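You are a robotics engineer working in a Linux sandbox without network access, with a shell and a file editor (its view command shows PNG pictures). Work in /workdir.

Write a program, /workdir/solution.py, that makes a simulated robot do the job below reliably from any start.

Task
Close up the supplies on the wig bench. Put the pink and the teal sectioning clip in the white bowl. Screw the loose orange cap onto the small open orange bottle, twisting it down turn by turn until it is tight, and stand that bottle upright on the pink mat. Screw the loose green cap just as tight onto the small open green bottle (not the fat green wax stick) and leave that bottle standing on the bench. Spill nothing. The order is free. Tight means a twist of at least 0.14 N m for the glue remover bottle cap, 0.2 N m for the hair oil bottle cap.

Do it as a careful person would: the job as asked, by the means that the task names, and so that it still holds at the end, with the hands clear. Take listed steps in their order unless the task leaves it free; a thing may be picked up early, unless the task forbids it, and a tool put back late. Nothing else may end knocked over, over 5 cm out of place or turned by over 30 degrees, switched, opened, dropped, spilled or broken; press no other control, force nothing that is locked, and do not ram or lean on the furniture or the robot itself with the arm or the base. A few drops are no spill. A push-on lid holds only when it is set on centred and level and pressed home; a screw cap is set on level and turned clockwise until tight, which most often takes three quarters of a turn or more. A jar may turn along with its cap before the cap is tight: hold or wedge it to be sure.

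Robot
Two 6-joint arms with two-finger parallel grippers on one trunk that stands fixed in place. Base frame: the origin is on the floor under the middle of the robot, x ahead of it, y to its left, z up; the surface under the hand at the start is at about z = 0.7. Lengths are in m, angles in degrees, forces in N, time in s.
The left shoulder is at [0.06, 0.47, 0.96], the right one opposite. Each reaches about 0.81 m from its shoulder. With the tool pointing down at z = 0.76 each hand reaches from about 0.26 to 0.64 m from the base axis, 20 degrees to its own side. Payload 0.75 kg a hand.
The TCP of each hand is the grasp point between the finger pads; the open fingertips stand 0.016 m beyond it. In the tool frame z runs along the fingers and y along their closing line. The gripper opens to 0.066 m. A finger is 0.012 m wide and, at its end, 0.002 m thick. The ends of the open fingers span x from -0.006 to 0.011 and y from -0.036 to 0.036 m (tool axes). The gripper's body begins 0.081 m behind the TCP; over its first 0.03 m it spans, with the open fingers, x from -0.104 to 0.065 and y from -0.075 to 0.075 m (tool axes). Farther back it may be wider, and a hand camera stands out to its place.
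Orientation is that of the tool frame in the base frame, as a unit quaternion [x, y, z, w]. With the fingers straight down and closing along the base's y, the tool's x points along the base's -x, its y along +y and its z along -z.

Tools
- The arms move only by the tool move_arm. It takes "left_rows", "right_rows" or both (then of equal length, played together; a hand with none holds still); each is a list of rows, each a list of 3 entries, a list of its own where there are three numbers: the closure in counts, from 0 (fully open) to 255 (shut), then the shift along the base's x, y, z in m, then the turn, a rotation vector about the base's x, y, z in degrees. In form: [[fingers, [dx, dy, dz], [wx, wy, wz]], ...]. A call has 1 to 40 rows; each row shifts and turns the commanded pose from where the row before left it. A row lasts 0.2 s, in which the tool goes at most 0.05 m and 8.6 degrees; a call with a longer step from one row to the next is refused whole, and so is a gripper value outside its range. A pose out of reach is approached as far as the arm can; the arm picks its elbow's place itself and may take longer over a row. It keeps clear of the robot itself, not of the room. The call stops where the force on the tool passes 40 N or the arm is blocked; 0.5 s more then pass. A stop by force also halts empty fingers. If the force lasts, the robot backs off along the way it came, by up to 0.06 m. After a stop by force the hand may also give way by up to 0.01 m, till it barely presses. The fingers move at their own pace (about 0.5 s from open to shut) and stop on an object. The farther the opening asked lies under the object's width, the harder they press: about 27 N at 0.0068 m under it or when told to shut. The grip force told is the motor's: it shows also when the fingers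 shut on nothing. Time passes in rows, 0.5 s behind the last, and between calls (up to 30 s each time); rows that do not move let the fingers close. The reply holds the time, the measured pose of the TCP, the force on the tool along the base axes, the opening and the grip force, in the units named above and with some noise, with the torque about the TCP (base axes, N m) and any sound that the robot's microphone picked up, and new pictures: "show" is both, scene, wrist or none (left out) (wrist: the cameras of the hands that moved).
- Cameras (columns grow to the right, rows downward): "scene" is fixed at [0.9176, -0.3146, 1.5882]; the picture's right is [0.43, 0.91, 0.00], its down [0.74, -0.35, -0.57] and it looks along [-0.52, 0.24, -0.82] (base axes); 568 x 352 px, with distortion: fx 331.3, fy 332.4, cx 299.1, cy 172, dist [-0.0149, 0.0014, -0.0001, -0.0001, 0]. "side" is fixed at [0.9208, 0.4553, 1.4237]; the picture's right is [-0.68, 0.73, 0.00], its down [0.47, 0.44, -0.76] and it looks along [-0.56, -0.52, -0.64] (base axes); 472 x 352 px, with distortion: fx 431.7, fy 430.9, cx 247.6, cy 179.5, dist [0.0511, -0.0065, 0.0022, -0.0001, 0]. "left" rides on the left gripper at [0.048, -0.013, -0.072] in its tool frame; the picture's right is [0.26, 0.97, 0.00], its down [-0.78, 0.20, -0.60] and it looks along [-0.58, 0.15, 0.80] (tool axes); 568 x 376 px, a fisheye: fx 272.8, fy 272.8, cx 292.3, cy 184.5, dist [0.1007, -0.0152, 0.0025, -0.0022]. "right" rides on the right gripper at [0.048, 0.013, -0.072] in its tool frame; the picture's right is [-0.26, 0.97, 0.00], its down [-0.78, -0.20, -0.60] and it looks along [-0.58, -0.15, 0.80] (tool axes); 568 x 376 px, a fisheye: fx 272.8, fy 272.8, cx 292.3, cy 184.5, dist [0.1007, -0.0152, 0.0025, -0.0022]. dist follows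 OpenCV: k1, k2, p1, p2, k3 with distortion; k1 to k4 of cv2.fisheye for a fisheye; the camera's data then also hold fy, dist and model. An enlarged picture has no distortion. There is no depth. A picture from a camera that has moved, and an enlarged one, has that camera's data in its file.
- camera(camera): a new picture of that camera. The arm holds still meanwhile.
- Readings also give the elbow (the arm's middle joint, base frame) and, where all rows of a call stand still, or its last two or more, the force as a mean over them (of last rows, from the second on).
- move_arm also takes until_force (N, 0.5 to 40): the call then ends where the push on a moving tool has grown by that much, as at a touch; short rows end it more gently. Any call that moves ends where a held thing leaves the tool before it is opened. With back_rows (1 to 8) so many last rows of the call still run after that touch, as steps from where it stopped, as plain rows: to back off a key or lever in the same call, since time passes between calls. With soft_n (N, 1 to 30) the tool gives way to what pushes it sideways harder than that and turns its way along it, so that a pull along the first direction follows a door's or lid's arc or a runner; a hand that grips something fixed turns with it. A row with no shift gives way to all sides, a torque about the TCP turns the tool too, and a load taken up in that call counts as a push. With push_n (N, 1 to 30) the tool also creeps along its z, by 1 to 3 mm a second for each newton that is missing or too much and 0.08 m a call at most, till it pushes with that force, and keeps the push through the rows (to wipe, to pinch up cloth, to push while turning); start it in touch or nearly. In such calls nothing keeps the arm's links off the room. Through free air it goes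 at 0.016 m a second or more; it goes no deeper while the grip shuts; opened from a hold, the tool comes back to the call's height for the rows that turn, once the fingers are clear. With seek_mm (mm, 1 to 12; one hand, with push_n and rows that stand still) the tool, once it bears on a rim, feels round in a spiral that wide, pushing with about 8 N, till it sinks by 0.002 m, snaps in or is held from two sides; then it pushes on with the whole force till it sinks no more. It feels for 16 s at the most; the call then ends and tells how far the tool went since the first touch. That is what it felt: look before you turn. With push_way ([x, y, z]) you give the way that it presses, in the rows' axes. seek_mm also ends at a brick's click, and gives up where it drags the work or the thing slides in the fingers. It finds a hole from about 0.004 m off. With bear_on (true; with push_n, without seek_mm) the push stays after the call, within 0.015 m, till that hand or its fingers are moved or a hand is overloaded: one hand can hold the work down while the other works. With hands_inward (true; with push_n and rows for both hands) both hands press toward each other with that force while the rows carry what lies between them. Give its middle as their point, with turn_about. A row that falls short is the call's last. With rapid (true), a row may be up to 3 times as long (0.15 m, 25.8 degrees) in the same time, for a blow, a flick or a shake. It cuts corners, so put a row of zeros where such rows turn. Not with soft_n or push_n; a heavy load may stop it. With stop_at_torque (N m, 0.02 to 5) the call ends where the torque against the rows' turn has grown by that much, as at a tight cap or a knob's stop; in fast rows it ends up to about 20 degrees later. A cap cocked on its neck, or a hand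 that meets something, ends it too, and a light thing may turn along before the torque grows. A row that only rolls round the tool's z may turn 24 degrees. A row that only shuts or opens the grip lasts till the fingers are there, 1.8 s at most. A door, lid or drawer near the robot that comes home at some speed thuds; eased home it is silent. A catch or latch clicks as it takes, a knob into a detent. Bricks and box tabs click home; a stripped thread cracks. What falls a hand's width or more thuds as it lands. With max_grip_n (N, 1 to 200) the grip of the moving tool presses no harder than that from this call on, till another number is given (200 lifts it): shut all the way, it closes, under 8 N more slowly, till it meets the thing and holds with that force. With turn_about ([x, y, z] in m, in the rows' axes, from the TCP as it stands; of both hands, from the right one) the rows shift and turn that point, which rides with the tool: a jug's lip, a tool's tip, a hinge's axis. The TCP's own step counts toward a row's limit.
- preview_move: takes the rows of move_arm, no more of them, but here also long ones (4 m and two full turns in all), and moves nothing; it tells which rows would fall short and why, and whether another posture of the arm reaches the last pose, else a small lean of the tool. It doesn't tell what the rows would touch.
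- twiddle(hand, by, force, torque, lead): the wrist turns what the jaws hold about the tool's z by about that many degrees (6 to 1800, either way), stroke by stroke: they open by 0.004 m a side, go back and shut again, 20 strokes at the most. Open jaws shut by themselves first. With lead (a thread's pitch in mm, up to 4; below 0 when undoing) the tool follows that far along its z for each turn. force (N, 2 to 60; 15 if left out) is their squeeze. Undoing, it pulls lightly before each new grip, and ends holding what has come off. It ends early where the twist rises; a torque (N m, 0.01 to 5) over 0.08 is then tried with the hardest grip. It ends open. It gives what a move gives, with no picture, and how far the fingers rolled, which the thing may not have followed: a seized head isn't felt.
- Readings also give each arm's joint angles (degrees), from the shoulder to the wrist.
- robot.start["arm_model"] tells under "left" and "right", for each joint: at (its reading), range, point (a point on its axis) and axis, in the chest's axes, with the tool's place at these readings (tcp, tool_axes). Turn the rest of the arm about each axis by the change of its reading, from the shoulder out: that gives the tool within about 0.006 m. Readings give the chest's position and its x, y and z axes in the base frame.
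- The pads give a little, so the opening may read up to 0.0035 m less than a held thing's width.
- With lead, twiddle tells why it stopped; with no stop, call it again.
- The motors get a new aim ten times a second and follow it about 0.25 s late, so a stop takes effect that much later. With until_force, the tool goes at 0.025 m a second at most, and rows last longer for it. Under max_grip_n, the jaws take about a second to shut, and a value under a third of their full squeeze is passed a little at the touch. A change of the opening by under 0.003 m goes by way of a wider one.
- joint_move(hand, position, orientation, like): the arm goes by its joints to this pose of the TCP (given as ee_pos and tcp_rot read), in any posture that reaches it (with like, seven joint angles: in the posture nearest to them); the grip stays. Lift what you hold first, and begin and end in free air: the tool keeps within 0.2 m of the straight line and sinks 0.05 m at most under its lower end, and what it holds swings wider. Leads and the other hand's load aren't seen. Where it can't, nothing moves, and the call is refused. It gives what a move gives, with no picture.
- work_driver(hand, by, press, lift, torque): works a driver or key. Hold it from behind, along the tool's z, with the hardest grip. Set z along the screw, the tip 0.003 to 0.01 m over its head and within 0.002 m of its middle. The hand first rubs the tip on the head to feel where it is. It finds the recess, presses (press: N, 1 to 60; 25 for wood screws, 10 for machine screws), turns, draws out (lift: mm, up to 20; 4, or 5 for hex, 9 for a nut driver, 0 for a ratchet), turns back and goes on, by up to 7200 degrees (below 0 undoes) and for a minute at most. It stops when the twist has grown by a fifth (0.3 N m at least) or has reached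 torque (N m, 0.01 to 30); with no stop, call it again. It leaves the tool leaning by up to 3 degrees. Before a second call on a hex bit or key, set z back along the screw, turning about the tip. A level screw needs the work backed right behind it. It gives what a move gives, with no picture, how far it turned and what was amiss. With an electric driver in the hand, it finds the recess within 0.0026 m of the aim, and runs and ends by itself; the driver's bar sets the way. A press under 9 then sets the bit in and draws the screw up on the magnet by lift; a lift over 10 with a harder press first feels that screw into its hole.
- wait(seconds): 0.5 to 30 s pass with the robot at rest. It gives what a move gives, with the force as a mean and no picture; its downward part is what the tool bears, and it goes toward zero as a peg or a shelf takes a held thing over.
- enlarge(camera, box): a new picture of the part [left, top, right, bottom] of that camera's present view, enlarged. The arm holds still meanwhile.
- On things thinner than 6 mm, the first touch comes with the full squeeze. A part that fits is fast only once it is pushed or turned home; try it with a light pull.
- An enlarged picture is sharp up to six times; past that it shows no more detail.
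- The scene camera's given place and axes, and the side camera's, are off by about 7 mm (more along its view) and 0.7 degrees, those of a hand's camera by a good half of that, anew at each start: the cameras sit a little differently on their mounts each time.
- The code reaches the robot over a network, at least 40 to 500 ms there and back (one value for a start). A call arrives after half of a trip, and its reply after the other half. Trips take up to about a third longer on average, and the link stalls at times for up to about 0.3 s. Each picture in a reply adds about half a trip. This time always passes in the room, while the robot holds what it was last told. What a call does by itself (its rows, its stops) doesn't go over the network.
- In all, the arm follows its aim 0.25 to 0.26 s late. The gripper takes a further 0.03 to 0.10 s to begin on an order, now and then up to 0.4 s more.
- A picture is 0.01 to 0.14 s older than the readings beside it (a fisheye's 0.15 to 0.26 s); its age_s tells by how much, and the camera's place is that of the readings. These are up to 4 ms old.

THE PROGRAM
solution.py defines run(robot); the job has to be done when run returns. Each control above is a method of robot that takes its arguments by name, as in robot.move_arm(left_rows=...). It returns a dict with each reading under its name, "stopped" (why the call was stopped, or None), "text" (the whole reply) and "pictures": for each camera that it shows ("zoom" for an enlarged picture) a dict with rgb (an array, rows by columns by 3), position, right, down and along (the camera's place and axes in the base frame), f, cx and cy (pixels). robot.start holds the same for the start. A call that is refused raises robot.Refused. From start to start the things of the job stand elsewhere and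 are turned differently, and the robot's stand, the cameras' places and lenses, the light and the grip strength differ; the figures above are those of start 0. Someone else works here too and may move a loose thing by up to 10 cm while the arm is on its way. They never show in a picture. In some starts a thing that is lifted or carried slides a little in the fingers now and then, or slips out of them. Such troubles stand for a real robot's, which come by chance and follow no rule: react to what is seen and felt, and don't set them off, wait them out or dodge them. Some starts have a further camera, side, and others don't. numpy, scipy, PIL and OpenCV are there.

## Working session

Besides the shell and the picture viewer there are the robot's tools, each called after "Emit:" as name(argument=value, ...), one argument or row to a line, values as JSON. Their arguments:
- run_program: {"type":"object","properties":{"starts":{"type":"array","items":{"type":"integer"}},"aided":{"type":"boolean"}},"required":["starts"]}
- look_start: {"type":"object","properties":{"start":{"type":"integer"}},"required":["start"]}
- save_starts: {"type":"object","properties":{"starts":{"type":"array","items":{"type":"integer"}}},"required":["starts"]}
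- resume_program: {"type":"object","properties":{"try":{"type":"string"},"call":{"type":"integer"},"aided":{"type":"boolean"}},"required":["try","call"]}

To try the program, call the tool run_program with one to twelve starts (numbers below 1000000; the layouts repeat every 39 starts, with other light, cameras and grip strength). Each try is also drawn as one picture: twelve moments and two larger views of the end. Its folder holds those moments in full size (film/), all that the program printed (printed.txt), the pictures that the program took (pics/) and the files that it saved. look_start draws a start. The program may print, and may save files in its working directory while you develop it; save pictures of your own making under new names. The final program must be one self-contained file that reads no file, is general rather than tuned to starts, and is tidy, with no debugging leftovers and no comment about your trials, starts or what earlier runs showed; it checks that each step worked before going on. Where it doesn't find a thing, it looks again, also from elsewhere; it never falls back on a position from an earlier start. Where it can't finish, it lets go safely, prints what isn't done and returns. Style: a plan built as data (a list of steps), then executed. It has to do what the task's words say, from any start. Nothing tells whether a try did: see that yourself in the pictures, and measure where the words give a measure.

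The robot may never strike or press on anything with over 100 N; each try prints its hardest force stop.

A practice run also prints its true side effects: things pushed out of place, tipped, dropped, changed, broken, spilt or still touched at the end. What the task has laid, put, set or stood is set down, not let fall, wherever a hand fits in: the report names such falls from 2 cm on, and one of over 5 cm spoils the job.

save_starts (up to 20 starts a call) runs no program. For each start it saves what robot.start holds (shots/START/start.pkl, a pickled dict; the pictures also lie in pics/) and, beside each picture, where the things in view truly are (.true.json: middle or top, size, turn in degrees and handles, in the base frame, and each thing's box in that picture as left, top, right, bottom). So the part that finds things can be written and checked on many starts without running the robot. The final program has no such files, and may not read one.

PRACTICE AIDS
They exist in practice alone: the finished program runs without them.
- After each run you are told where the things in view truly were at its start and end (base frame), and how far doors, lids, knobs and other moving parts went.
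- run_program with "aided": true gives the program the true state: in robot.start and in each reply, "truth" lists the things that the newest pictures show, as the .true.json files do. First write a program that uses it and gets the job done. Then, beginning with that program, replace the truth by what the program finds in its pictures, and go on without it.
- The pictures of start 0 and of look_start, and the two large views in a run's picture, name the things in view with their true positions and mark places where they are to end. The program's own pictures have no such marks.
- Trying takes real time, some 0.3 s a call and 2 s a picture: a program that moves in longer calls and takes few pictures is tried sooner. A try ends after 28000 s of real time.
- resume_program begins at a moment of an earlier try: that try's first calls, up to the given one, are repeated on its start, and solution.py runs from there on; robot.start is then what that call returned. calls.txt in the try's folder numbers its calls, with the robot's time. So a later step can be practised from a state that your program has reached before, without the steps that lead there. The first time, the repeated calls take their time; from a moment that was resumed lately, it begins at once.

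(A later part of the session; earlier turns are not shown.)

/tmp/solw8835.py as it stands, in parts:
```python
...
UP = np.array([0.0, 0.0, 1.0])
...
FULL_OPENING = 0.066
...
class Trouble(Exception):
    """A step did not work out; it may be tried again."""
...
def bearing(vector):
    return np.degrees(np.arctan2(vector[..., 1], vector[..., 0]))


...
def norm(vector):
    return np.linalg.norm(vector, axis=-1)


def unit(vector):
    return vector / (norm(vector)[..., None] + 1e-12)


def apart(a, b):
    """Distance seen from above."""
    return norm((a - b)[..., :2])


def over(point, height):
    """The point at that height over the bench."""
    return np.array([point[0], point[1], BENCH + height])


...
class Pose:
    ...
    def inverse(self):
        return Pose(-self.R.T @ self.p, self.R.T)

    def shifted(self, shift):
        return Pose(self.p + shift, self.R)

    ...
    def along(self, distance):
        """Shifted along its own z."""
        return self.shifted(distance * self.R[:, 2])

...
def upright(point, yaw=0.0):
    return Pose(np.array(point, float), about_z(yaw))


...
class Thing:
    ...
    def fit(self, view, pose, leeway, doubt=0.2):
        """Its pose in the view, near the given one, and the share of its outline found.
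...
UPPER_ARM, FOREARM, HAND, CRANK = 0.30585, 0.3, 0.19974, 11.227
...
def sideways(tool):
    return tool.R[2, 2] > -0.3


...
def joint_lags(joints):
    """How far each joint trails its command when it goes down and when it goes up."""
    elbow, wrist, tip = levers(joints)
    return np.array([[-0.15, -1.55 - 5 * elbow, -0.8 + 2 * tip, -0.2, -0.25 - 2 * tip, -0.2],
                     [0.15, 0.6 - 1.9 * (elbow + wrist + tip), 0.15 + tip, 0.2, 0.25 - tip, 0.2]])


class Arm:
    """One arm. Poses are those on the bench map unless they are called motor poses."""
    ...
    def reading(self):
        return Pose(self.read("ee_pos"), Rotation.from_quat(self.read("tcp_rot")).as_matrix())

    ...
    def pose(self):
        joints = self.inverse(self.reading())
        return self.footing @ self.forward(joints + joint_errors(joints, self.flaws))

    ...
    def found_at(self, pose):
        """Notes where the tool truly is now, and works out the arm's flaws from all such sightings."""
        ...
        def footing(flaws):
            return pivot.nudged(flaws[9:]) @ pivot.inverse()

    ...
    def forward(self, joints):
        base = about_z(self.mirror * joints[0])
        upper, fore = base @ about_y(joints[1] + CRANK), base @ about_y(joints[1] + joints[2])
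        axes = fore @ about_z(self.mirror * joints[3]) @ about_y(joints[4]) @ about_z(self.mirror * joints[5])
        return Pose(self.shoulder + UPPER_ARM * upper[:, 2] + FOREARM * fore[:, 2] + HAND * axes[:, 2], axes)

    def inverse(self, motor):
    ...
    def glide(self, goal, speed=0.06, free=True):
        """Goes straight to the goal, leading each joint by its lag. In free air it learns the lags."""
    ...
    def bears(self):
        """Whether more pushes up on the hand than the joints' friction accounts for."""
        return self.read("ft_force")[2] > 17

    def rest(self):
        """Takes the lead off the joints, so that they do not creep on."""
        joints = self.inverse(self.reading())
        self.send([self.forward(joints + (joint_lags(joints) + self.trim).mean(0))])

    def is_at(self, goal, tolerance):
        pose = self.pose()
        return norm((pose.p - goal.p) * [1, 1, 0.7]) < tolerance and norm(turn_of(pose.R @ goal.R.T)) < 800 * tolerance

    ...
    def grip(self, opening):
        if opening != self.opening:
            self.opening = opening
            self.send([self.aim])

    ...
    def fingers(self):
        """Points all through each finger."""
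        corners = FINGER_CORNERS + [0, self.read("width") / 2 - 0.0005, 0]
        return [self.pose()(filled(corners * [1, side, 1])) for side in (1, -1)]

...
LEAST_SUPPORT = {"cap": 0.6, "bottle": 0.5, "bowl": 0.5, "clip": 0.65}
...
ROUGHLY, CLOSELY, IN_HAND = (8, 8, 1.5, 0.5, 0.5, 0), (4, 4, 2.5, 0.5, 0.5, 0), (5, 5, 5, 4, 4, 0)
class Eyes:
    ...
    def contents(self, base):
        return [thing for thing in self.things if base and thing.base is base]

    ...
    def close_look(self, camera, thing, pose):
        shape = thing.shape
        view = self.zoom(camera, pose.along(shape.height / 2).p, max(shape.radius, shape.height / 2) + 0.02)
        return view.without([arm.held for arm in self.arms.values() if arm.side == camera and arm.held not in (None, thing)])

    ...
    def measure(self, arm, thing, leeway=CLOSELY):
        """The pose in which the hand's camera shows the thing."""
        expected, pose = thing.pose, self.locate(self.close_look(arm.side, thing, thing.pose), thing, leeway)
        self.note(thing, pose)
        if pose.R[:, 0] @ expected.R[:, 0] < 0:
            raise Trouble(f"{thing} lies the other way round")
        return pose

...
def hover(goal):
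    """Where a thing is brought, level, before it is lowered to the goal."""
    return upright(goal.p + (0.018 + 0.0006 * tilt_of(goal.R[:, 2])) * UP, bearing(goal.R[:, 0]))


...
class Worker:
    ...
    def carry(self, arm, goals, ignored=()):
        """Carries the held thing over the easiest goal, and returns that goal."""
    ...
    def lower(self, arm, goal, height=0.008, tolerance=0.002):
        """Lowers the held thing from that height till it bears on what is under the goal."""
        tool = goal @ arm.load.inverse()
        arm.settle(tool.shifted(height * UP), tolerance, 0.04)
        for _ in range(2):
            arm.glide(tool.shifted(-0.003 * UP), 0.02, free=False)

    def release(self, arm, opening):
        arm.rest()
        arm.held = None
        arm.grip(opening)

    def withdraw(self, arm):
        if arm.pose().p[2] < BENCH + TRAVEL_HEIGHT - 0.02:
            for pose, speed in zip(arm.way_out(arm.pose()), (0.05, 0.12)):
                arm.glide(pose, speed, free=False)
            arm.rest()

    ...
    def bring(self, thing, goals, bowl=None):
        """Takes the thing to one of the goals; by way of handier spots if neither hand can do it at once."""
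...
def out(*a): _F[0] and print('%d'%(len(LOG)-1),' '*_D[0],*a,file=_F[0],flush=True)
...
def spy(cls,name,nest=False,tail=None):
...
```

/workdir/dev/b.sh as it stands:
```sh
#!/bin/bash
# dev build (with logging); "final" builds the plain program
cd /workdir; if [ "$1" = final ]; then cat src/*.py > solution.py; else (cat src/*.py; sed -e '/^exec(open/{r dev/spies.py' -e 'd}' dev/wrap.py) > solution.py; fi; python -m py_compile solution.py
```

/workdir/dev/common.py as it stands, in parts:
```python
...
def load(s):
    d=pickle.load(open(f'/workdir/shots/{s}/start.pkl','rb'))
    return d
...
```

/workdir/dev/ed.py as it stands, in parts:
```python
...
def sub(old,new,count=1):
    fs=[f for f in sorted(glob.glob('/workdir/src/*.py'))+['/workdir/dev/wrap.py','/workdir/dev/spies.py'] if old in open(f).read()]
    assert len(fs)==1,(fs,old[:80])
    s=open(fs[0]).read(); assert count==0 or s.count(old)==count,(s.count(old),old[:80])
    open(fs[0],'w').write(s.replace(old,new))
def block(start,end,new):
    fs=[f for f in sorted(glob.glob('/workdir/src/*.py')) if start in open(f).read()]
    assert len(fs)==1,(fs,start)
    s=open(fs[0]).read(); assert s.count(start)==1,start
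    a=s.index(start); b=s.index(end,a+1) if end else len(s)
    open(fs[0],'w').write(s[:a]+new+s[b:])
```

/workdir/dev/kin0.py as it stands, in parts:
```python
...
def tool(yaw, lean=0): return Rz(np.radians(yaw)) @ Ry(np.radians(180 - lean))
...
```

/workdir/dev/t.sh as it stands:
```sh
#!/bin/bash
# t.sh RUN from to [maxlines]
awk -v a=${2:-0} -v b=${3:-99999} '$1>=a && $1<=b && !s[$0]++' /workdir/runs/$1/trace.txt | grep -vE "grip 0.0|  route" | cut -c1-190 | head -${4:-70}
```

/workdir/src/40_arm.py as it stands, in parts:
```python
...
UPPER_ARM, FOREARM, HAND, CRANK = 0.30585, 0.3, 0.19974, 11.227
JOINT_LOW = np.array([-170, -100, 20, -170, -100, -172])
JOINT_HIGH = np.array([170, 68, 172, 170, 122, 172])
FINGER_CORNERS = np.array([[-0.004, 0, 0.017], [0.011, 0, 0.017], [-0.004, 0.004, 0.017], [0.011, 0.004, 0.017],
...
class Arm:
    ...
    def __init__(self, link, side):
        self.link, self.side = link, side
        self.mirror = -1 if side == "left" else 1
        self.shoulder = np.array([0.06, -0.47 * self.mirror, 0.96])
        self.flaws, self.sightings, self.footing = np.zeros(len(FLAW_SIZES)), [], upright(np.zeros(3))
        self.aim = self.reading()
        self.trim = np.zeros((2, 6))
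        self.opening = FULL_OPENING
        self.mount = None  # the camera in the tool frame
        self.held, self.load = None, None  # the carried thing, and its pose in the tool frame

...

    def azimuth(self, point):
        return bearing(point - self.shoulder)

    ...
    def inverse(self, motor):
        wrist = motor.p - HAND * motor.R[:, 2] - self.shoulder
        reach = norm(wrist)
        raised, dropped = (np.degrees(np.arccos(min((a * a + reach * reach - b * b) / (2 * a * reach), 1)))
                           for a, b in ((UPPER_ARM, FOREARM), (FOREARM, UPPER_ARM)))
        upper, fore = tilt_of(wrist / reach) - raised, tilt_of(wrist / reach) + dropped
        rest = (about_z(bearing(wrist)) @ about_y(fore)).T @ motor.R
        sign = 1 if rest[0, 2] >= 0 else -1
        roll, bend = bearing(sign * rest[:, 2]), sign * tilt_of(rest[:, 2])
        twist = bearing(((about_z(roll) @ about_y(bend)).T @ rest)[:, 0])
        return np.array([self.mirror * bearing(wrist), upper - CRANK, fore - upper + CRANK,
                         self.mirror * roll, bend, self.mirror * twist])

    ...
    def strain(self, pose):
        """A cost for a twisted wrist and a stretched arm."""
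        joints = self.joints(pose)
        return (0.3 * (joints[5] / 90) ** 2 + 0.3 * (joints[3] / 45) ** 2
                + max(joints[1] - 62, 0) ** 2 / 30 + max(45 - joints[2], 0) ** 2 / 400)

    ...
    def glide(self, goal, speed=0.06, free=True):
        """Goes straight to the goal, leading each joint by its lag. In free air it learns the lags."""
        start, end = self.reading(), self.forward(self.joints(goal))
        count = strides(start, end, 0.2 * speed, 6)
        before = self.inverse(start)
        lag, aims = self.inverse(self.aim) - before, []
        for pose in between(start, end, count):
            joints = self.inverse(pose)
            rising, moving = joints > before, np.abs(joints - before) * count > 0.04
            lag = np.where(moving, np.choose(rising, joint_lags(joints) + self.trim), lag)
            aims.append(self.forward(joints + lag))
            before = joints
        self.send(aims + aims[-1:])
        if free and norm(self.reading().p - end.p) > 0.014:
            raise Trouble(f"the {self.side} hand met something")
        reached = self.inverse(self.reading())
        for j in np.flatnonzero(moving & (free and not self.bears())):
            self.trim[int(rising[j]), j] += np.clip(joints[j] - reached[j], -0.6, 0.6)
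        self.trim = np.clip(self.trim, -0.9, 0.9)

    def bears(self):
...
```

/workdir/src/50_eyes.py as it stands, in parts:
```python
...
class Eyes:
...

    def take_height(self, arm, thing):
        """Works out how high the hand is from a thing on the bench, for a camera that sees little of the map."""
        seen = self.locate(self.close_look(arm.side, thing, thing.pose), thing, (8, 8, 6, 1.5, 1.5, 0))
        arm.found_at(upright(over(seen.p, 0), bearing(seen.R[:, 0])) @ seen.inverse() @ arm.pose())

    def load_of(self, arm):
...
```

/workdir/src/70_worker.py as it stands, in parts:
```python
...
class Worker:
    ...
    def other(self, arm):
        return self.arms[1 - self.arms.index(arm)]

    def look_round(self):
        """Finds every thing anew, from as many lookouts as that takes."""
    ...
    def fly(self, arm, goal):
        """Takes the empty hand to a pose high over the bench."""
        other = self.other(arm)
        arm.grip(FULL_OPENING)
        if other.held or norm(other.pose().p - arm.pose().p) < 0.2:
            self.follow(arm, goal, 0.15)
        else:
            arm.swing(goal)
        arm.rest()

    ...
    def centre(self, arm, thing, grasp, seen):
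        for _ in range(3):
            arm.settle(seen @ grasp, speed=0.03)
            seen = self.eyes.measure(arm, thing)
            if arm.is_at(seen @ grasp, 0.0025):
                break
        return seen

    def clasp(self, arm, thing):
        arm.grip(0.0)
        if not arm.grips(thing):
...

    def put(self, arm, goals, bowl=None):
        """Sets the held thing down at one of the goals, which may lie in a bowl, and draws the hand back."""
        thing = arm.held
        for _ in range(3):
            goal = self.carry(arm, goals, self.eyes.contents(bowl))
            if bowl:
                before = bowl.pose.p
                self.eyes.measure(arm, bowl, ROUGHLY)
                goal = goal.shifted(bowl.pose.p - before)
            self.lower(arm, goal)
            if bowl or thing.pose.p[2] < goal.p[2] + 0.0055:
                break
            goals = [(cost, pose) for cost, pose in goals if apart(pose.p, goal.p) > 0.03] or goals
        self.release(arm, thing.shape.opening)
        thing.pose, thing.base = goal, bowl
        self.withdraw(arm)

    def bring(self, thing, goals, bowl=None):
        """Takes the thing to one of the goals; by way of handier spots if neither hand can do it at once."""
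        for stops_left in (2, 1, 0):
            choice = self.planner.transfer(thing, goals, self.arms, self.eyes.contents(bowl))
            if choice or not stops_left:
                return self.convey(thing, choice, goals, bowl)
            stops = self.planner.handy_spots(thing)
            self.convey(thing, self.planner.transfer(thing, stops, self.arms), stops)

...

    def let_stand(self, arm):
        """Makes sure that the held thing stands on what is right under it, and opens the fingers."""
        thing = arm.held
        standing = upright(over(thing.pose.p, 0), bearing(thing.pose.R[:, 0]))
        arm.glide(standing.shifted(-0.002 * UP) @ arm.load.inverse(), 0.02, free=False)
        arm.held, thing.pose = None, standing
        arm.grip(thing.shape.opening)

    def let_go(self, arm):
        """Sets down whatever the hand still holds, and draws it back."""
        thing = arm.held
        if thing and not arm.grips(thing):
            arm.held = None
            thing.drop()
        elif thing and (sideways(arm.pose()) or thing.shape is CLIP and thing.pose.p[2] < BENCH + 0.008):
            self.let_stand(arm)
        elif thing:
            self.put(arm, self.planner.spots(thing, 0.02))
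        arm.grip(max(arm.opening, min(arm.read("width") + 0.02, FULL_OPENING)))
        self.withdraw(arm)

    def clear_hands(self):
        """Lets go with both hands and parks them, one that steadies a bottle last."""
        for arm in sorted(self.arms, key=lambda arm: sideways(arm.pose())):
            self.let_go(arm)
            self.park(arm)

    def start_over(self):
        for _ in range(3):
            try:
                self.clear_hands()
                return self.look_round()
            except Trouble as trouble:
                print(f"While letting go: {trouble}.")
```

```bash
cd /workdir && cat dev/ed.py | head -30 && cat > /tmp/e1.py <<'E'
import sys; sys.path.insert(0,'/workdir/dev')
from ed import *
sub('''        self.aim = self.reading()
        self.trim = np.zeros((2, 6))
        self.opening''','''        self.aim, self.trim = self.idle_aim(), np.zeros((2, 6))
        self.opening''')
sub('''    def azimuth(self, point):''','''    def idle_aim(self):
        """The motor pose that holds the arm where it has been stopped."""
        joints = self.inverse(self.reading())
        return self.forward(joints + 0.7 * joint_lags(joints).mean(0))

    def azimuth(self, point):''')
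sub('''            self.aim = self.reading()
            raise Trouble(f"the {self.side} arm''','''            self.aim, self.trim = self.idle_aim(), np.zeros((2, 6))
            raise Trouble(f"the {self.side} arm''')
sub('''max(45 - joints[2], 0) ** 2 / 400''','''max(45 - joints[2], 0) ** 2 / 200''')
sub('''        if free and norm(self.reading().p - end.p) > 0.014:
            raise Trouble(f"the {self.side} hand met something")
        reached = self.inverse(self.reading())
        for j in np.flatnonzero(moving & (free and not self.bears())):
            self.trim[int(rising[j]), j] += np.clip(joints[j] - reached[j], -0.6, 0.6)
        self.trim = np.clip(self.trim, -0.9, 0.9)
''','''        leeway = 0.014 + 0.1 * max(speed - 0.07, 0)
        if free and not self.bears():
            missing = np.clip(joints - self.inverse(self.reading()), -0.6, 0.6) * moving
            self.trim = np.clip(self.trim + missing * [~rising, rising], -0.9, 0.9)
            leeway += 5 * self.uncreep()
        if free and norm(self.reading().p - end.p) > leeway:
            self.trim = np.zeros((2, 6))
            raise Trouble(f"the {self.side} hand met something")

    def uncreep(self):
        """The motors' aim creeps from where it is reckoned to be. A stretched elbow's lag tells by how much."""
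        joints, wrist = self.inverse(self.reading()), self.aim.along(-HAND).p - self.shoulder
        lag = self.inverse(self.aim)[2] - joints[2]
        excess = np.clip(lag - np.clip(lag, *joint_lags(joints)[:, 2] + [-0.3, 0.3]), -2.5, 2.5)
        if joints[2] > 55 or abs(excess) < 0.4:
            return 0.0
        creep = FOREARM * np.sin(np.radians(joints[2] - CRANK) / 2) * np.radians(excess)
        self.aim, self.trim = self.aim.shifted(creep * unit(wrist)), np.zeros((2, 6))
        return abs(creep)
''')
sub('''        arm.found_at(upright(over(seen.p, 0), bearing(seen.R[:, 0])) @ seen.inverse() @ arm.pose())
''','''        tool = upright(over(seen.p, 0), bearing(seen.R[:, 0])) @ seen.inverse() @ arm.pose()
        arm.found_at(tool)
        unexplained = tool.p[2] - arm.pose().p[2]
        arm.footing = arm.footing.shifted((unexplained - np.clip(unexplained, -0.0015, 0.0015)) * UP)
''')
sub('''            if arm.is_at(seen @ grasp, 0.0025):
                break
        return seen
''','''            if arm.is_at(seen @ grasp, 0.0025):
                break
        if not arm.is_at(seen @ grasp, 0.008):
            raise Trouble(f"the {arm.side} hand does not come to rest round {thing}")
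        return seen
''')
E
python /tmp/e1.py; dev/t.sh 032_start138 500 640 80 | grep -E "fit|settle|XX|> " | head -50; python dev/aims.py 032_start138 right 525-545
```

```text
import glob
def sub(old,new,count=1):
    fs=[f for f in sorted(glob.glob('/workdir/src/*.py'))+['/workdir/dev/wrap.py','/workdir/dev/spies.py'] if old in open(f).read()]
    assert len(fs)==1,(fs,old[:80])
    s=open(fs[0]).read(); assert count==0 or s.count(old)==count,(s.count(old),old[:80])
    open(fs[0],'w').write(s.replace(old,new))
def block(start,end,new):
    fs=[f for f in sorted(glob.glob('/workdir/src/*.py')) if start in open(f).read()]
    assert len(fs)==1,(fs,start)
    s=open(fs[0]).read(); assert s.count(start)==1,start
    a=s.index(start); b=s.index(end,a+1) if end else len(s)
    open(fs[0],'w').write(s[:a]+new+s[b:])
500      fit (0.2448 -0.0695 0.7613 y-131 t0) [6] -> [(0.2454 -0.0700 0.7615 y-131 t1) 0.639] left green bottle  
500      check_load left 0.004 -> None  
503      fit (0.2450 -0.0728 0.7195 y-131 t0) [6] -> [(0.2454 -0.0732 0.7197 y-131 t1) 0.621] left green bottle  
503      check_load left -> None  
509     settle (0.2426 -0.0713 0.7607 y-131 l14) 0.002 0.04 -> None left e[-0.6 -1.3  1.3] 0.4 
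511     lower left (0.2442 -0.0697 0.7000 y-131 t0) -> None at (0.2443 -0.0730 0.7028 y-131 t1) F[ 11.9 -25.4   6.1]  
518    fit (0.2442 -0.0697 0.7000 y-131 t0) [6] -> [(0.2449 -0.0718 0.7020 y-131 t0) 0.834] left green bottle  
518   > take right green bottle (-0.0079 0.0000 0.0594 y0 l80)
529    settle (0.2629 -0.1101 0.8005 y115 l80) 0.004 -> None right e[-4.3 -0.9  6.9] 2.6 
530    fit (0.2449 -0.0718 0.7000 y115 t0) [6] -> [(0.2432 -0.0742 0.7093 y115 t0) 0.932] right green bottle  
531    fit (0.2449 -0.0718 0.7000 y115 t0) [6] -> [(0.2385 -0.0664 0.6963 y115 t0) 0.398] right green bottle  
539    settle (0.2565 -0.1047 0.7655 y115 l80) 0.003 -> None right e[-2.7 -0.3  7.6] 2.3 
540    fit (0.2385 -0.0664 0.7000 y115 t0) [6] -> [(0.2385 -0.0653 0.6997 y115 t0) 0.319] right green bottle  
540    XX take right green bottle (-0.0079 0.0000 0.0594 y0 l80) the green bottle does not show where it should be
540  > start_over
546   > look_round
547    view scene -> _  
548    view left -> _ 0.73 [ 0.1  0.9  1.6 -0.   0.2 -0.1] > [ 0.1  0.9  1.7 -0.1  0.3 -0.1]  
549    view right -> _ 0.71 [-0.2  1.2 -0.1 -0.3  0.4 -0.2] > [-0.2  1.  -0.1 -0.3  0.4 -0.2]  
550    fit (0.3581 0.0093 0.7000 y0 t0) [6] 0.05 -> [(0.3610 0.0131 0.7008 y0 t1) 0.972] scene white bowl  
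551    fit (0.5996 -0.1634 0.7030 y29 t0) [6] 0.05 -> [(0.5998 -0.1633 0.7021 y29 t1) 0.964] scene orange bottle  
552    fit (0.2385 -0.0664 0.7000 y115 t0) [6] 0.05 -> [(0.2466 -0.0712 0.7017 y115 t0) 0.636] right green bottle  
553    fit (0.5713 0.1166 0.7000 y0 t0) [6] 0.05 -> [(0.5713 0.1167 0.6995 y0 t0) 1] scene green cap  
553    shows_inside teal clip -> True  
553    shows_inside pink clip -> True  
553  > screw_on green cap green bottle 0.2
553   > bring green bottle [[0 (0.2442 -0.0697 0.7000 y115 t0)]]
553    transfer green bottle [[0 (0.2442 -0.0697 0.7000 y115 t0)]] [left right] [] -> [right (0.2466 -0.0712 0.7000 y50 t0) (0.0030 0.0000 0.0520 y0 l0)]  
553    > take right green bottle (0.0030 0.0000 0.0520 y0 l0)
556     view right -> _ 0.63 [-0.7  3.1  0.3 -0.1 -0.2  0. ] > [-0.6  2.3  0.3 -0.1 -0.1  0. ]  
557     fit (0.2466 -0.0712 0.7000 y50 t0) [6] -> [(0.2441 -0.0745 0.7015 y50 t0) 0.784] right green bottle  
560     settle (0.2460 -0.0722 0.7870 y50 l0) 0.003 -> None right e[-0.1 -0.4 -0.8] 0.4 
561     fit (0.2441 -0.0745 0.7000 y50 t0) [6] -> [(0.2450 -0.0753 0.7015 y50 t1) 0.793] right green bottle  
567     settle (0.2465 -0.0732 0.7536 y50 l0) -> None right e[-0.1 -0.2  0.1] 0.4 
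568     fit (0.2450 -0.0753 0.7000 y50 t0) [6] -> [(0.2453 -0.0759 0.7013 y50 t1) 0.697] right green bottle  
569     grip 0 -> None right w0.0329 f31.4 
569    > put right [[0 (0.2442 -0.0697 0.7000 y115 t0)]] None
569     > carry right [[0 (0.2442 -0.0697 0.7000 y115 t0)]] []
570      fit (0.2453 -0.0759 0.7000 y50 t0) [6] -> [(0.2469 -0.0754 0.6960 y50 t2) 0.676] right green bottle  
570      check_load right 0.004 -> None  
572      fit (0.2432 -0.0774 0.7161 y50 t0) [6] -> [(0.2430 -0.0774 0.7168 y50 t1) 0.707] right green bottle  
572      check_load right 0.004 -> None  
575      fit (0.2447 -0.0712 0.7184 y50 t1) [6] -> [(0.2444 -0.0711 0.7197 y50 t1) 0.713] right green bottle  
575      check_load right -> None  
577     settle (0.2441 -0.0685 0.7647 y50 l1) 0.002 0.04 -> None right e[-0.  -0.4 -0.5] 0.3 
579     lower right (0.2442 -0.0697 0.7000 y50 t0) -> None at (0.2454 -0.0690 0.6974 y50 t0) F[-4.  -9.9  4.3]  
586    fit (0.2442 -0.0697 0.7000 y50 t0) [6] -> [(0.2439 -0.0676 0.7015 y50 t0) 0.862] right green bottle  
586   > take right green bottle (-0.0079 0.0000 0.0594 y0 l80)
595    settle (0.2620 -0.1059 0.8005 y115 l80) 0.004 -> None right e[-5.  -0.5  7. ] 2.6 
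596    fit (0.2439 -0.0676 0.7000 y115 t0) [6] -> [(0.2421 -0.0676 0.7083 y115 t1) 0.913] right green bottle  
525  [  31.8   47.5  116.9   85.8   80.5 -164.3] aim-q [-0.2 -0.   0.3  0.1  0.1  0.1] q-read [  0.1  -0.1 160.9]
526  [  31.8   47.5  117.1   85.9   80.3 -164.4] aim-q [-0.2 -0.1  0.1  0.3  0.2 -0. ] q-read [ -0.1   0.1 160.6]
527  [  31.8   47.1  116.8   86.1   80.4 -164.2] aim-q [-0.2 -1.9 -0.7  0.2  0.6 -0.2] q-read [  0.   -0.1 160.7]
528  [  31.8   47.6  117.    86.2   80.6 -164.4] aim-q [-0.2 -0.2  0.2 -0.1  0.4  0. ] q-read [  0.   -0.  161.1]
529  [  31.8   47.6  117.    86.2   80.5 -164.3] aim-q [-0.1 -1.  -0.3  0.1  0.4 -0.1] q-read [ -0.   0. 161.]
532  [  31.8   47.6  117.    86.1   80.5 -164.3] aim-q [-0.1 -1.  -0.2  0.2  0.4 -0.1] q-read [ -0.  -0. 161.]
533  [  33.    53.9  113.9   88.1   80.5 -167.5] aim-q [ 0.1 -0.2 -0.5  0.2  0.  -0.5] q-read [  0.1   0.1 161. ]
534  [  33.1   54.   113.8   87.9   80.4 -168.4] aim-q [ 0.1 -0.4  0.5  0.1  0.  -0.2] q-read [  0.   -0.  160.7]
535  [  33.2   53.9  114.1   88.1   80.2 -168.1] aim-q [ 0.  -2.1  0.5  0.1  0.2  0.2] q-read [ -0.1  -0.  160.4]
536  [  33.2   53.9  114.1   88.    80.4 -167.8] aim-q [-0.2 -2.2  0.4  0.1  0.4 -0.1] q-read [  0.    0.  160.8]
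537  [  32.9   53.9  114.    88.1   80.4 -168.3] aim-q [-0.1 -2.2 -0.4  0.  -0.   0.1] q-read [  0.    0.1 160.7]
538  [  33.1   53.7  114.1   88.2   80.2 -168.1] aim-q [ 0.2 -2.1  0.4 -0.   0.2  0. ] q-read [  0.   -0.1 160.3]
539  [  33.1   53.7  114.1   88.1   80.2 -167.9] aim-q [ 0.1 -1.2  0.   0.   0.1 -0.2] q-read [  0.   -0.1 160.3]
541  [  33.1   53.7  114.1   88.1   80.2 -167.9] aim-q [ 0.  -1.2  0.   0.1  0.2 -0.2] q-read [ -0.   -0.1 160.3]
542  [  27.6   52.7  115.    82.7   81.2 -167.8] aim-q [-0.4 -2.1  0.4 -0.3  0.6  0.1] q-read [ -0.   -0.  162.5]
543  [  27.5   37.5  121.4   81.1   81.8 -158.7] aim-q [-0.3 -2.1  0.4  0.2  0.4  0. ] q-read [ -0.1  -0.  163.6]
544  [  27.5   37.5  121.5   81.1   81.9 -158.7] aim-q [ 0.1 -1.1 -0.1  0.   0.   0. ] q-read [  0.   -0.  163.8]
545 JM [20.   3.  96.1 -6.4 90.3 -2. ] aim-q [-0.2 -1.9 -0.8  0.1  0.3 -0.4] q-read [-0.  0. -0.]
```

```bash
cd /workdir && cat > /tmp/e2.py <<'E'
import sys; sys.path.insert(0,'/workdir/dev')
from ed import *
sub('''        tool = upright(over(seen.p, 0), bearing(seen.R[:, 0])) @ seen.inverse() @ arm.pose()
        arm.found_at(tool)
        unexplained = tool.p[2] - arm.pose().p[2]
        arm.footing = arm.footing.shifted((unexplained - np.clip(unexplained, -0.0015, 0.0015)) * UP)
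''','''        arm.found_at(upright(over(seen.p, 0), bearing(seen.R[:, 0])) @ seen.inverse() @ arm.pose())
''')
sub('''        sign = 1 if rest[0, 2] >= 0 else -1
''','''        sign = 1 if abs(bearing(rest[:, 2])) < (65 if sideways(motor) else 115) else -1
''')
sub('''JOINT_LOW = np.array([-170, -100, 20, -170, -100, -172])
JOINT_HIGH = np.array([170, 68, 172, 170, 122, 172])''','''JOINT_LOW = np.array([-170, -100, 20, -90, -100, -172])
JOINT_HIGH = np.array([170, 68, 172, 90, 122, 172])''')
block('''    def put(self, arm, goals, bowl=None):''','''    def bring(self''','''    def set_down(self, arm, goals):
        """Lowers the held thing onto one of the goals; onto another if it bears too early."""
        for _ in range(3):
            goal = self.carry(arm, goals)
            self.lower(arm, goal)
            if arm.held.pose.p[2] < goal.p[2] + 0.0055:
                break
            goals = [(cost, pose) for cost, pose in goals if apart(pose.p, goal.p) > 0.03] or goals
        return goal

    def set_in(self, arm, goals, bowl):
        """Lowers the held thing onto one of the goals in the bowl, looking at the bowl before and after."""
        inside = self.carry(arm, goals, self.eyes.contents(bowl)).shifted(-bowl.pose.p)
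        for again in (True, False):
            self.eyes.measure(arm, bowl, ROUGHLY)
            goal = inside.shifted(bowl.pose.p)
            self.lower(arm, goal)
            if not again or self.eyes.still_there(arm, bowl):
                return goal
            arm.glide(hover(goal) @ arm.load.inverse(), 0.04, free=False)
            arm.rest()

    def put(self, arm, goals, bowl=None):
        """Sets the held thing down at one of the goals, which may lie in a bowl, and draws the hand back."""
        thing = arm.held
        goal = self.set_in(arm, goals, bowl) if bowl else self.set_down(arm, goals)
        self.release(arm, thing.shape.opening)
        thing.pose, thing.base = goal, bowl
        self.withdraw(arm)

''')
sub('''    def take_height(self''','''    def still_there(self, arm, thing):
        _, support = thing.fit(self.close_look(arm.side, thing, thing.pose), thing.pose, ROUGHLY)
        return support > 0.75 * LEAST_SUPPORT[thing.shape.name]

    def take_height(self''')
E
python /tmp/e2.py; cat dev/spies.py; cat dev/wrap.py
```

```text
for n in 'look_round take put bring screw_on seat tighten let_stand untangle start_over carry'.split(): spy(Worker,n,True)
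spy(Planner,'transfer'); spy(Planner,'drawing'); spy(Planner,'stroke',tail=lambda *a:''); spy(Planner,'route',tail=lambda *a:'')
_st=Planner.station
def _s(s,*a):
    t0=_time.process_time(); r=_st(s,*a); out('station',*map(fmt,a),'%.2f'%r.cost,fmt(r.pose),'holder',fmt(r.holder),'%.0fs'%(_time.process_time()-t0)); return r
Planner.station=_s
def _rel(h,c):
    a,b=(T.get(TN[str(t)[4:]]) for t in (c,h.held)); return 'true %s'%((np.array(a['centre'])-b['centre']+[0,0,.0385])@h.held.pose.R) if a and b else ''
spy(Eyes,'cap_over',tail=lambda s,h,c:_rel(h,c)); spy(Eyes,'shows_inside',tail=lambda s,v,t:tr(t))
spy(Worker,'check_load'); spy(Worker,'lower',tail=lambda s,a,g,*k:'at '+fmt(a.held.pose)+' F%s '%a.read('ft_force')+tr(a.held))
_tw=Arm.twist; TW=[]
def _t(s,a): r=_tw(s,a); TW.append(r); return r
Arm.twist=_t
_rl=Worker.release
def _re(s,a,o):
    if TW: out('twists',(np.array(TW)*100).round().astype(int).tolist(),'w',a.read('width'),[(T[n]['yaw'],T[n]['tilt']) for n in TN.values() if 'bottle' in n and n in T]); TW.clear()
    _rl(s,a,o)
Worker.release=_re
_gl=Arm.glide; GZ=[]
def _g(s,*a,**k):
    _gl(s,*a,**k)
    if s.held and 'mouth' in OBJ:
        d=(s.held.pose.p-OBJ['mouth'].p)*1e3; o=heading(s.azimuth(s.held.pose.p)); GZ.append('(%.1f %.1f %.1f)'%(d@o,d@np.cross(UP,o),d[2]))
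Arm.glide=_g
_ff=Worker.feel_for
def _f2(s,a,m,w):
    OBJ['mouth']=m; GZ.clear()
    try: _ff(s,a,m,w)
    finally: OBJ.pop('mouth'); out('feel',*GZ)
Worker.feel_for=_f2
REC=[]; SUP=[]
_fo=fit_outline
def fit_outline(*a,**k): r=_fo(*a,**k); SUP.append(r[1]); return r
_tf=Thing.fit
def _tf2(s,v,p,l,*a,**k):
    SUP.clear(); r=_tf(s,v,p,l,*a,**k); t=T.get(TN[str(s)[4:]])
    if s.shape is CLIP and t:
        cl=[c for c in LOG[-1][2].get('truth') or [] if c['name']=='sectioning clip' and norm(np.array(c['centre'])-t['centre'])<.02]
        t=cl[0] if cl else None; out('   both',np.round(SUP,2),t and t['yaw'])
    REC.append(dict(i=len(LOG)-1,cam=v.camera,vp=(v.pose.p,v.pose.R),free=np.packbits(v.free>.5),wood=v.wood,colour=s.colour,shape=s.shape.name,outline=s.shape.outline.__name__,p=(p.p,p.R),leeway=l,r=(r[0].p,r[0].R,r[1]),true=t))
    return r
Thing.fit=_tf2


# ======== dev logging
import pickle as _pk, time as _time, traceback as _tb
np.set_printoptions(precision=3, suppress=True, linewidth=200)
LOG=[]; T={}; OBJ={}; _F=[None]; _D=[0]
TN={'white bowl':'tint bowl','pink clip':'pink clip jaw','teal clip':'teal clip jaw','orange bottle':'glue remover bottle','green bottle':'hair oil bottle','orange cap':'glue remover bottle cap','green cap':'hair oil bottle cap'}
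def out(*a): _F[0] and print('%d'%(len(LOG)-1),' '*_D[0],*a,file=_F[0],flush=True)
def fmt(x):
    if isinstance(x,Pose):
        z=x.R[:,2]
        if z[2]>.5: return '(%.4f %.4f %.4f y%.0f t%.0f)'%(*x.p,bearing(x.R[:,0]),tilt_of(z))
        return '(%.4f %.4f %.4f y%.0f l%.0f)'%(*x.p,wrap(bearing(x.R[:,1])-90),-np.degrees(np.arcsin(x.R[2,0])))
    if isinstance(x,Arm): return x.side
    if isinstance(x,Thing): return str(x)[4:]
    if isinstance(x,(float,np.floating)): return '%.3g'%x
    if isinstance(x,(list,tuple)): return '['+' '.join(map(fmt,x))+']' if len(x)<6 else '[%d]'%len(x)
    if isinstance(x,np.ndarray): return str(x) if x.size<7 else '<%d>'%len(x)
    if x is None or isinstance(x,(str,int,bool,np.bool_)): return str(x)
    return '_'
def note(d):
    for t in d.get('truth') or []:
        n=t['name']; o=T.get(n); T[n]=t
def tr(th):
    t=T.get(TN[str(th)[4:]]); return 'true %s y%s t%s'%(t['centre'],t.get('yaw'),t.get('tilt')) if t else ''
_call=Link.call
def _lc(s,name,**k):
    d=_call(s,name,**k); LOG.append((name,k,d)); note(d)
    e=' | '.join(l[:200] for l in d['text'].split('\n') if not l.startswith(('left_','right_','chest','truth','clock','stops so far')) and 'allow a turn' not in l)
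    if name not in('camera','enlarge') and (e or d['stopped']): out('!!',name,d['stopped'],e)
    return d
Link.call=_lc
def spy(cls,name,nest=False,tail=None):
    f=getattr(cls,name,None)
    if f is None: return
    def g(s,*a,**k):
        OBJ[cls.__name__]=s; t0=_time.process_time()
        if nest: out('>',name,*map(fmt,a)); _D[0]+=1
        try: r=f(s,*a,**k)
        except Trouble as e:
            if not hasattr(e,'told'): e.told=1; out('XX',name,*map(fmt,a),e)
            raise
        finally: _D[0]-=nest
        dt=_time.process_time()-t0
        if not nest: out(name,*[fmt(x) for x in a if fmt(x)!='_'],'->',fmt(r),tail(s,*a) if tail else '','%.0fs'%dt if dt>2 else '')
        return r
    setattr(cls,name,g)
_reg=Bench.register
def _rg(s,v): r=_reg(s,v); OBJ['share']=r[0]; return r
Bench.register=_rg
spy(Eyes,'view',tail=lambda s,c,*a: '%.2f %s %s'%(OBJ['share'],OBJ.pop('innov',''),'') if c!='scene' else '')
_fa=Arm.found_at
def _f_(s,p): a=s.pose().change_to(p); _fa(s,p); OBJ['innov']='%s > %s'%(a.round(1),s.pose().change_to(p).round(1))
Arm.found_at=_f_
spy(Thing,'fit',tail=lambda s,v,*a: '%s %s '%(v.camera,fmt(s))+tr(s)); spy(Thing,'cord_in'); spy(Thing,'candidates')
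spy(Arm,'settle',tail=lambda s,g,*a: '%s e%s %.1f'%(s.side,((s.pose().p-g.p)*1e3).round(1),norm(turn_of(s.pose().R@g.R.T))))
spy(Arm,'grip',tail=lambda s,*a: '%s w%s f%s'%(s.side,s.read('width'),s.read('gripper_force')))
exec(open('/workdir/dev/spies.py').read())
VIEWS={}
_vo=Eyes.view_of
def _v(s,p,c): v=_vo(s,p,c); VIEWS[len(LOG)-1]=v if OBJ.get('keep') else None; return v
Eyes.view_of=_v
_run=run
def run(robot,path='trace.txt'):
    LOG.clear(); T.clear(); VIEWS.clear(); LOG.append(('start',{},robot.start)); note(robot.start); _F[0]=open(path,'w'); _D[0]=0
    try: _run(robot)
    except Exception:
        out(_tb.format_exc()); raise
    finally:
        if path=='trace.txt': _pk.dump(LOG,open('log.pkl','wb')); _pk.dump(REC,open('rec.pkl','wb'))
```

```bash
cd /workdir && cat > /tmp/e3.py <<'E'
import sys; sys.path.insert(0,'/workdir/dev')
from ed import *
sub('''        other = self.other(arm)
        arm.grip(FULL_OPENING)
''','''        other = self.other(arm)
        self.withdraw(arm)
        arm.grip(FULL_OPENING)
''')
block('''    def let_stand(self, arm):''','''    def let_go(self''','''    def let_stand(self, arm):
        """Makes sure that the held thing stands on what is right under it, and opens the fingers."""
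        thing, arm.held = arm.held, None
        thing.pose = upright(over(thing.pose.p, 0), bearing(thing.pose.R[:, 0]))
        arm.glide(thing.pose.shifted(-0.002 * UP) @ arm.load.inverse(), 0.02, free=False)
        arm.grip(thing.shape.opening)

''')
block('''    def start_over(self):''',None,'''    def start_over(self):
        """Clears the hands and looks round. What cannot be carried to a free place is set down on the spot."""
        for attempt in range(6):
            try:
                for arm in self.arms:
                    if arm.held and attempt > 2:
                        self.let_stand(arm)
                self.clear_hands()
                return self.look_round()
            except Trouble as trouble:
                print(f"While letting go: {trouble}.")


''')
sub('''spy(Worker,'check_load');''','''spy(Worker,'check_load'); spy(Eyes,'still_there')
_uc=Arm.uncreep
def _u(s):
    r=_uc(s)
    if r: out('uncreep',s.side,'%.1f mm'%(r*1e3),'elbow %.0f'%s.inverse(s.reading())[2])
    return r
Arm.uncreep=_u
pass;''')
E
python /tmp/e3.py; dev/b.sh; tail -5 src/70_worker.py; head -3 src/80_plan.py
```

```text
                return self.look_round()
            except Trouble as trouble:
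                print(f"While letting go: {trouble}.")


# ---------------------------------------------------------------- the plan

@dataclass
```

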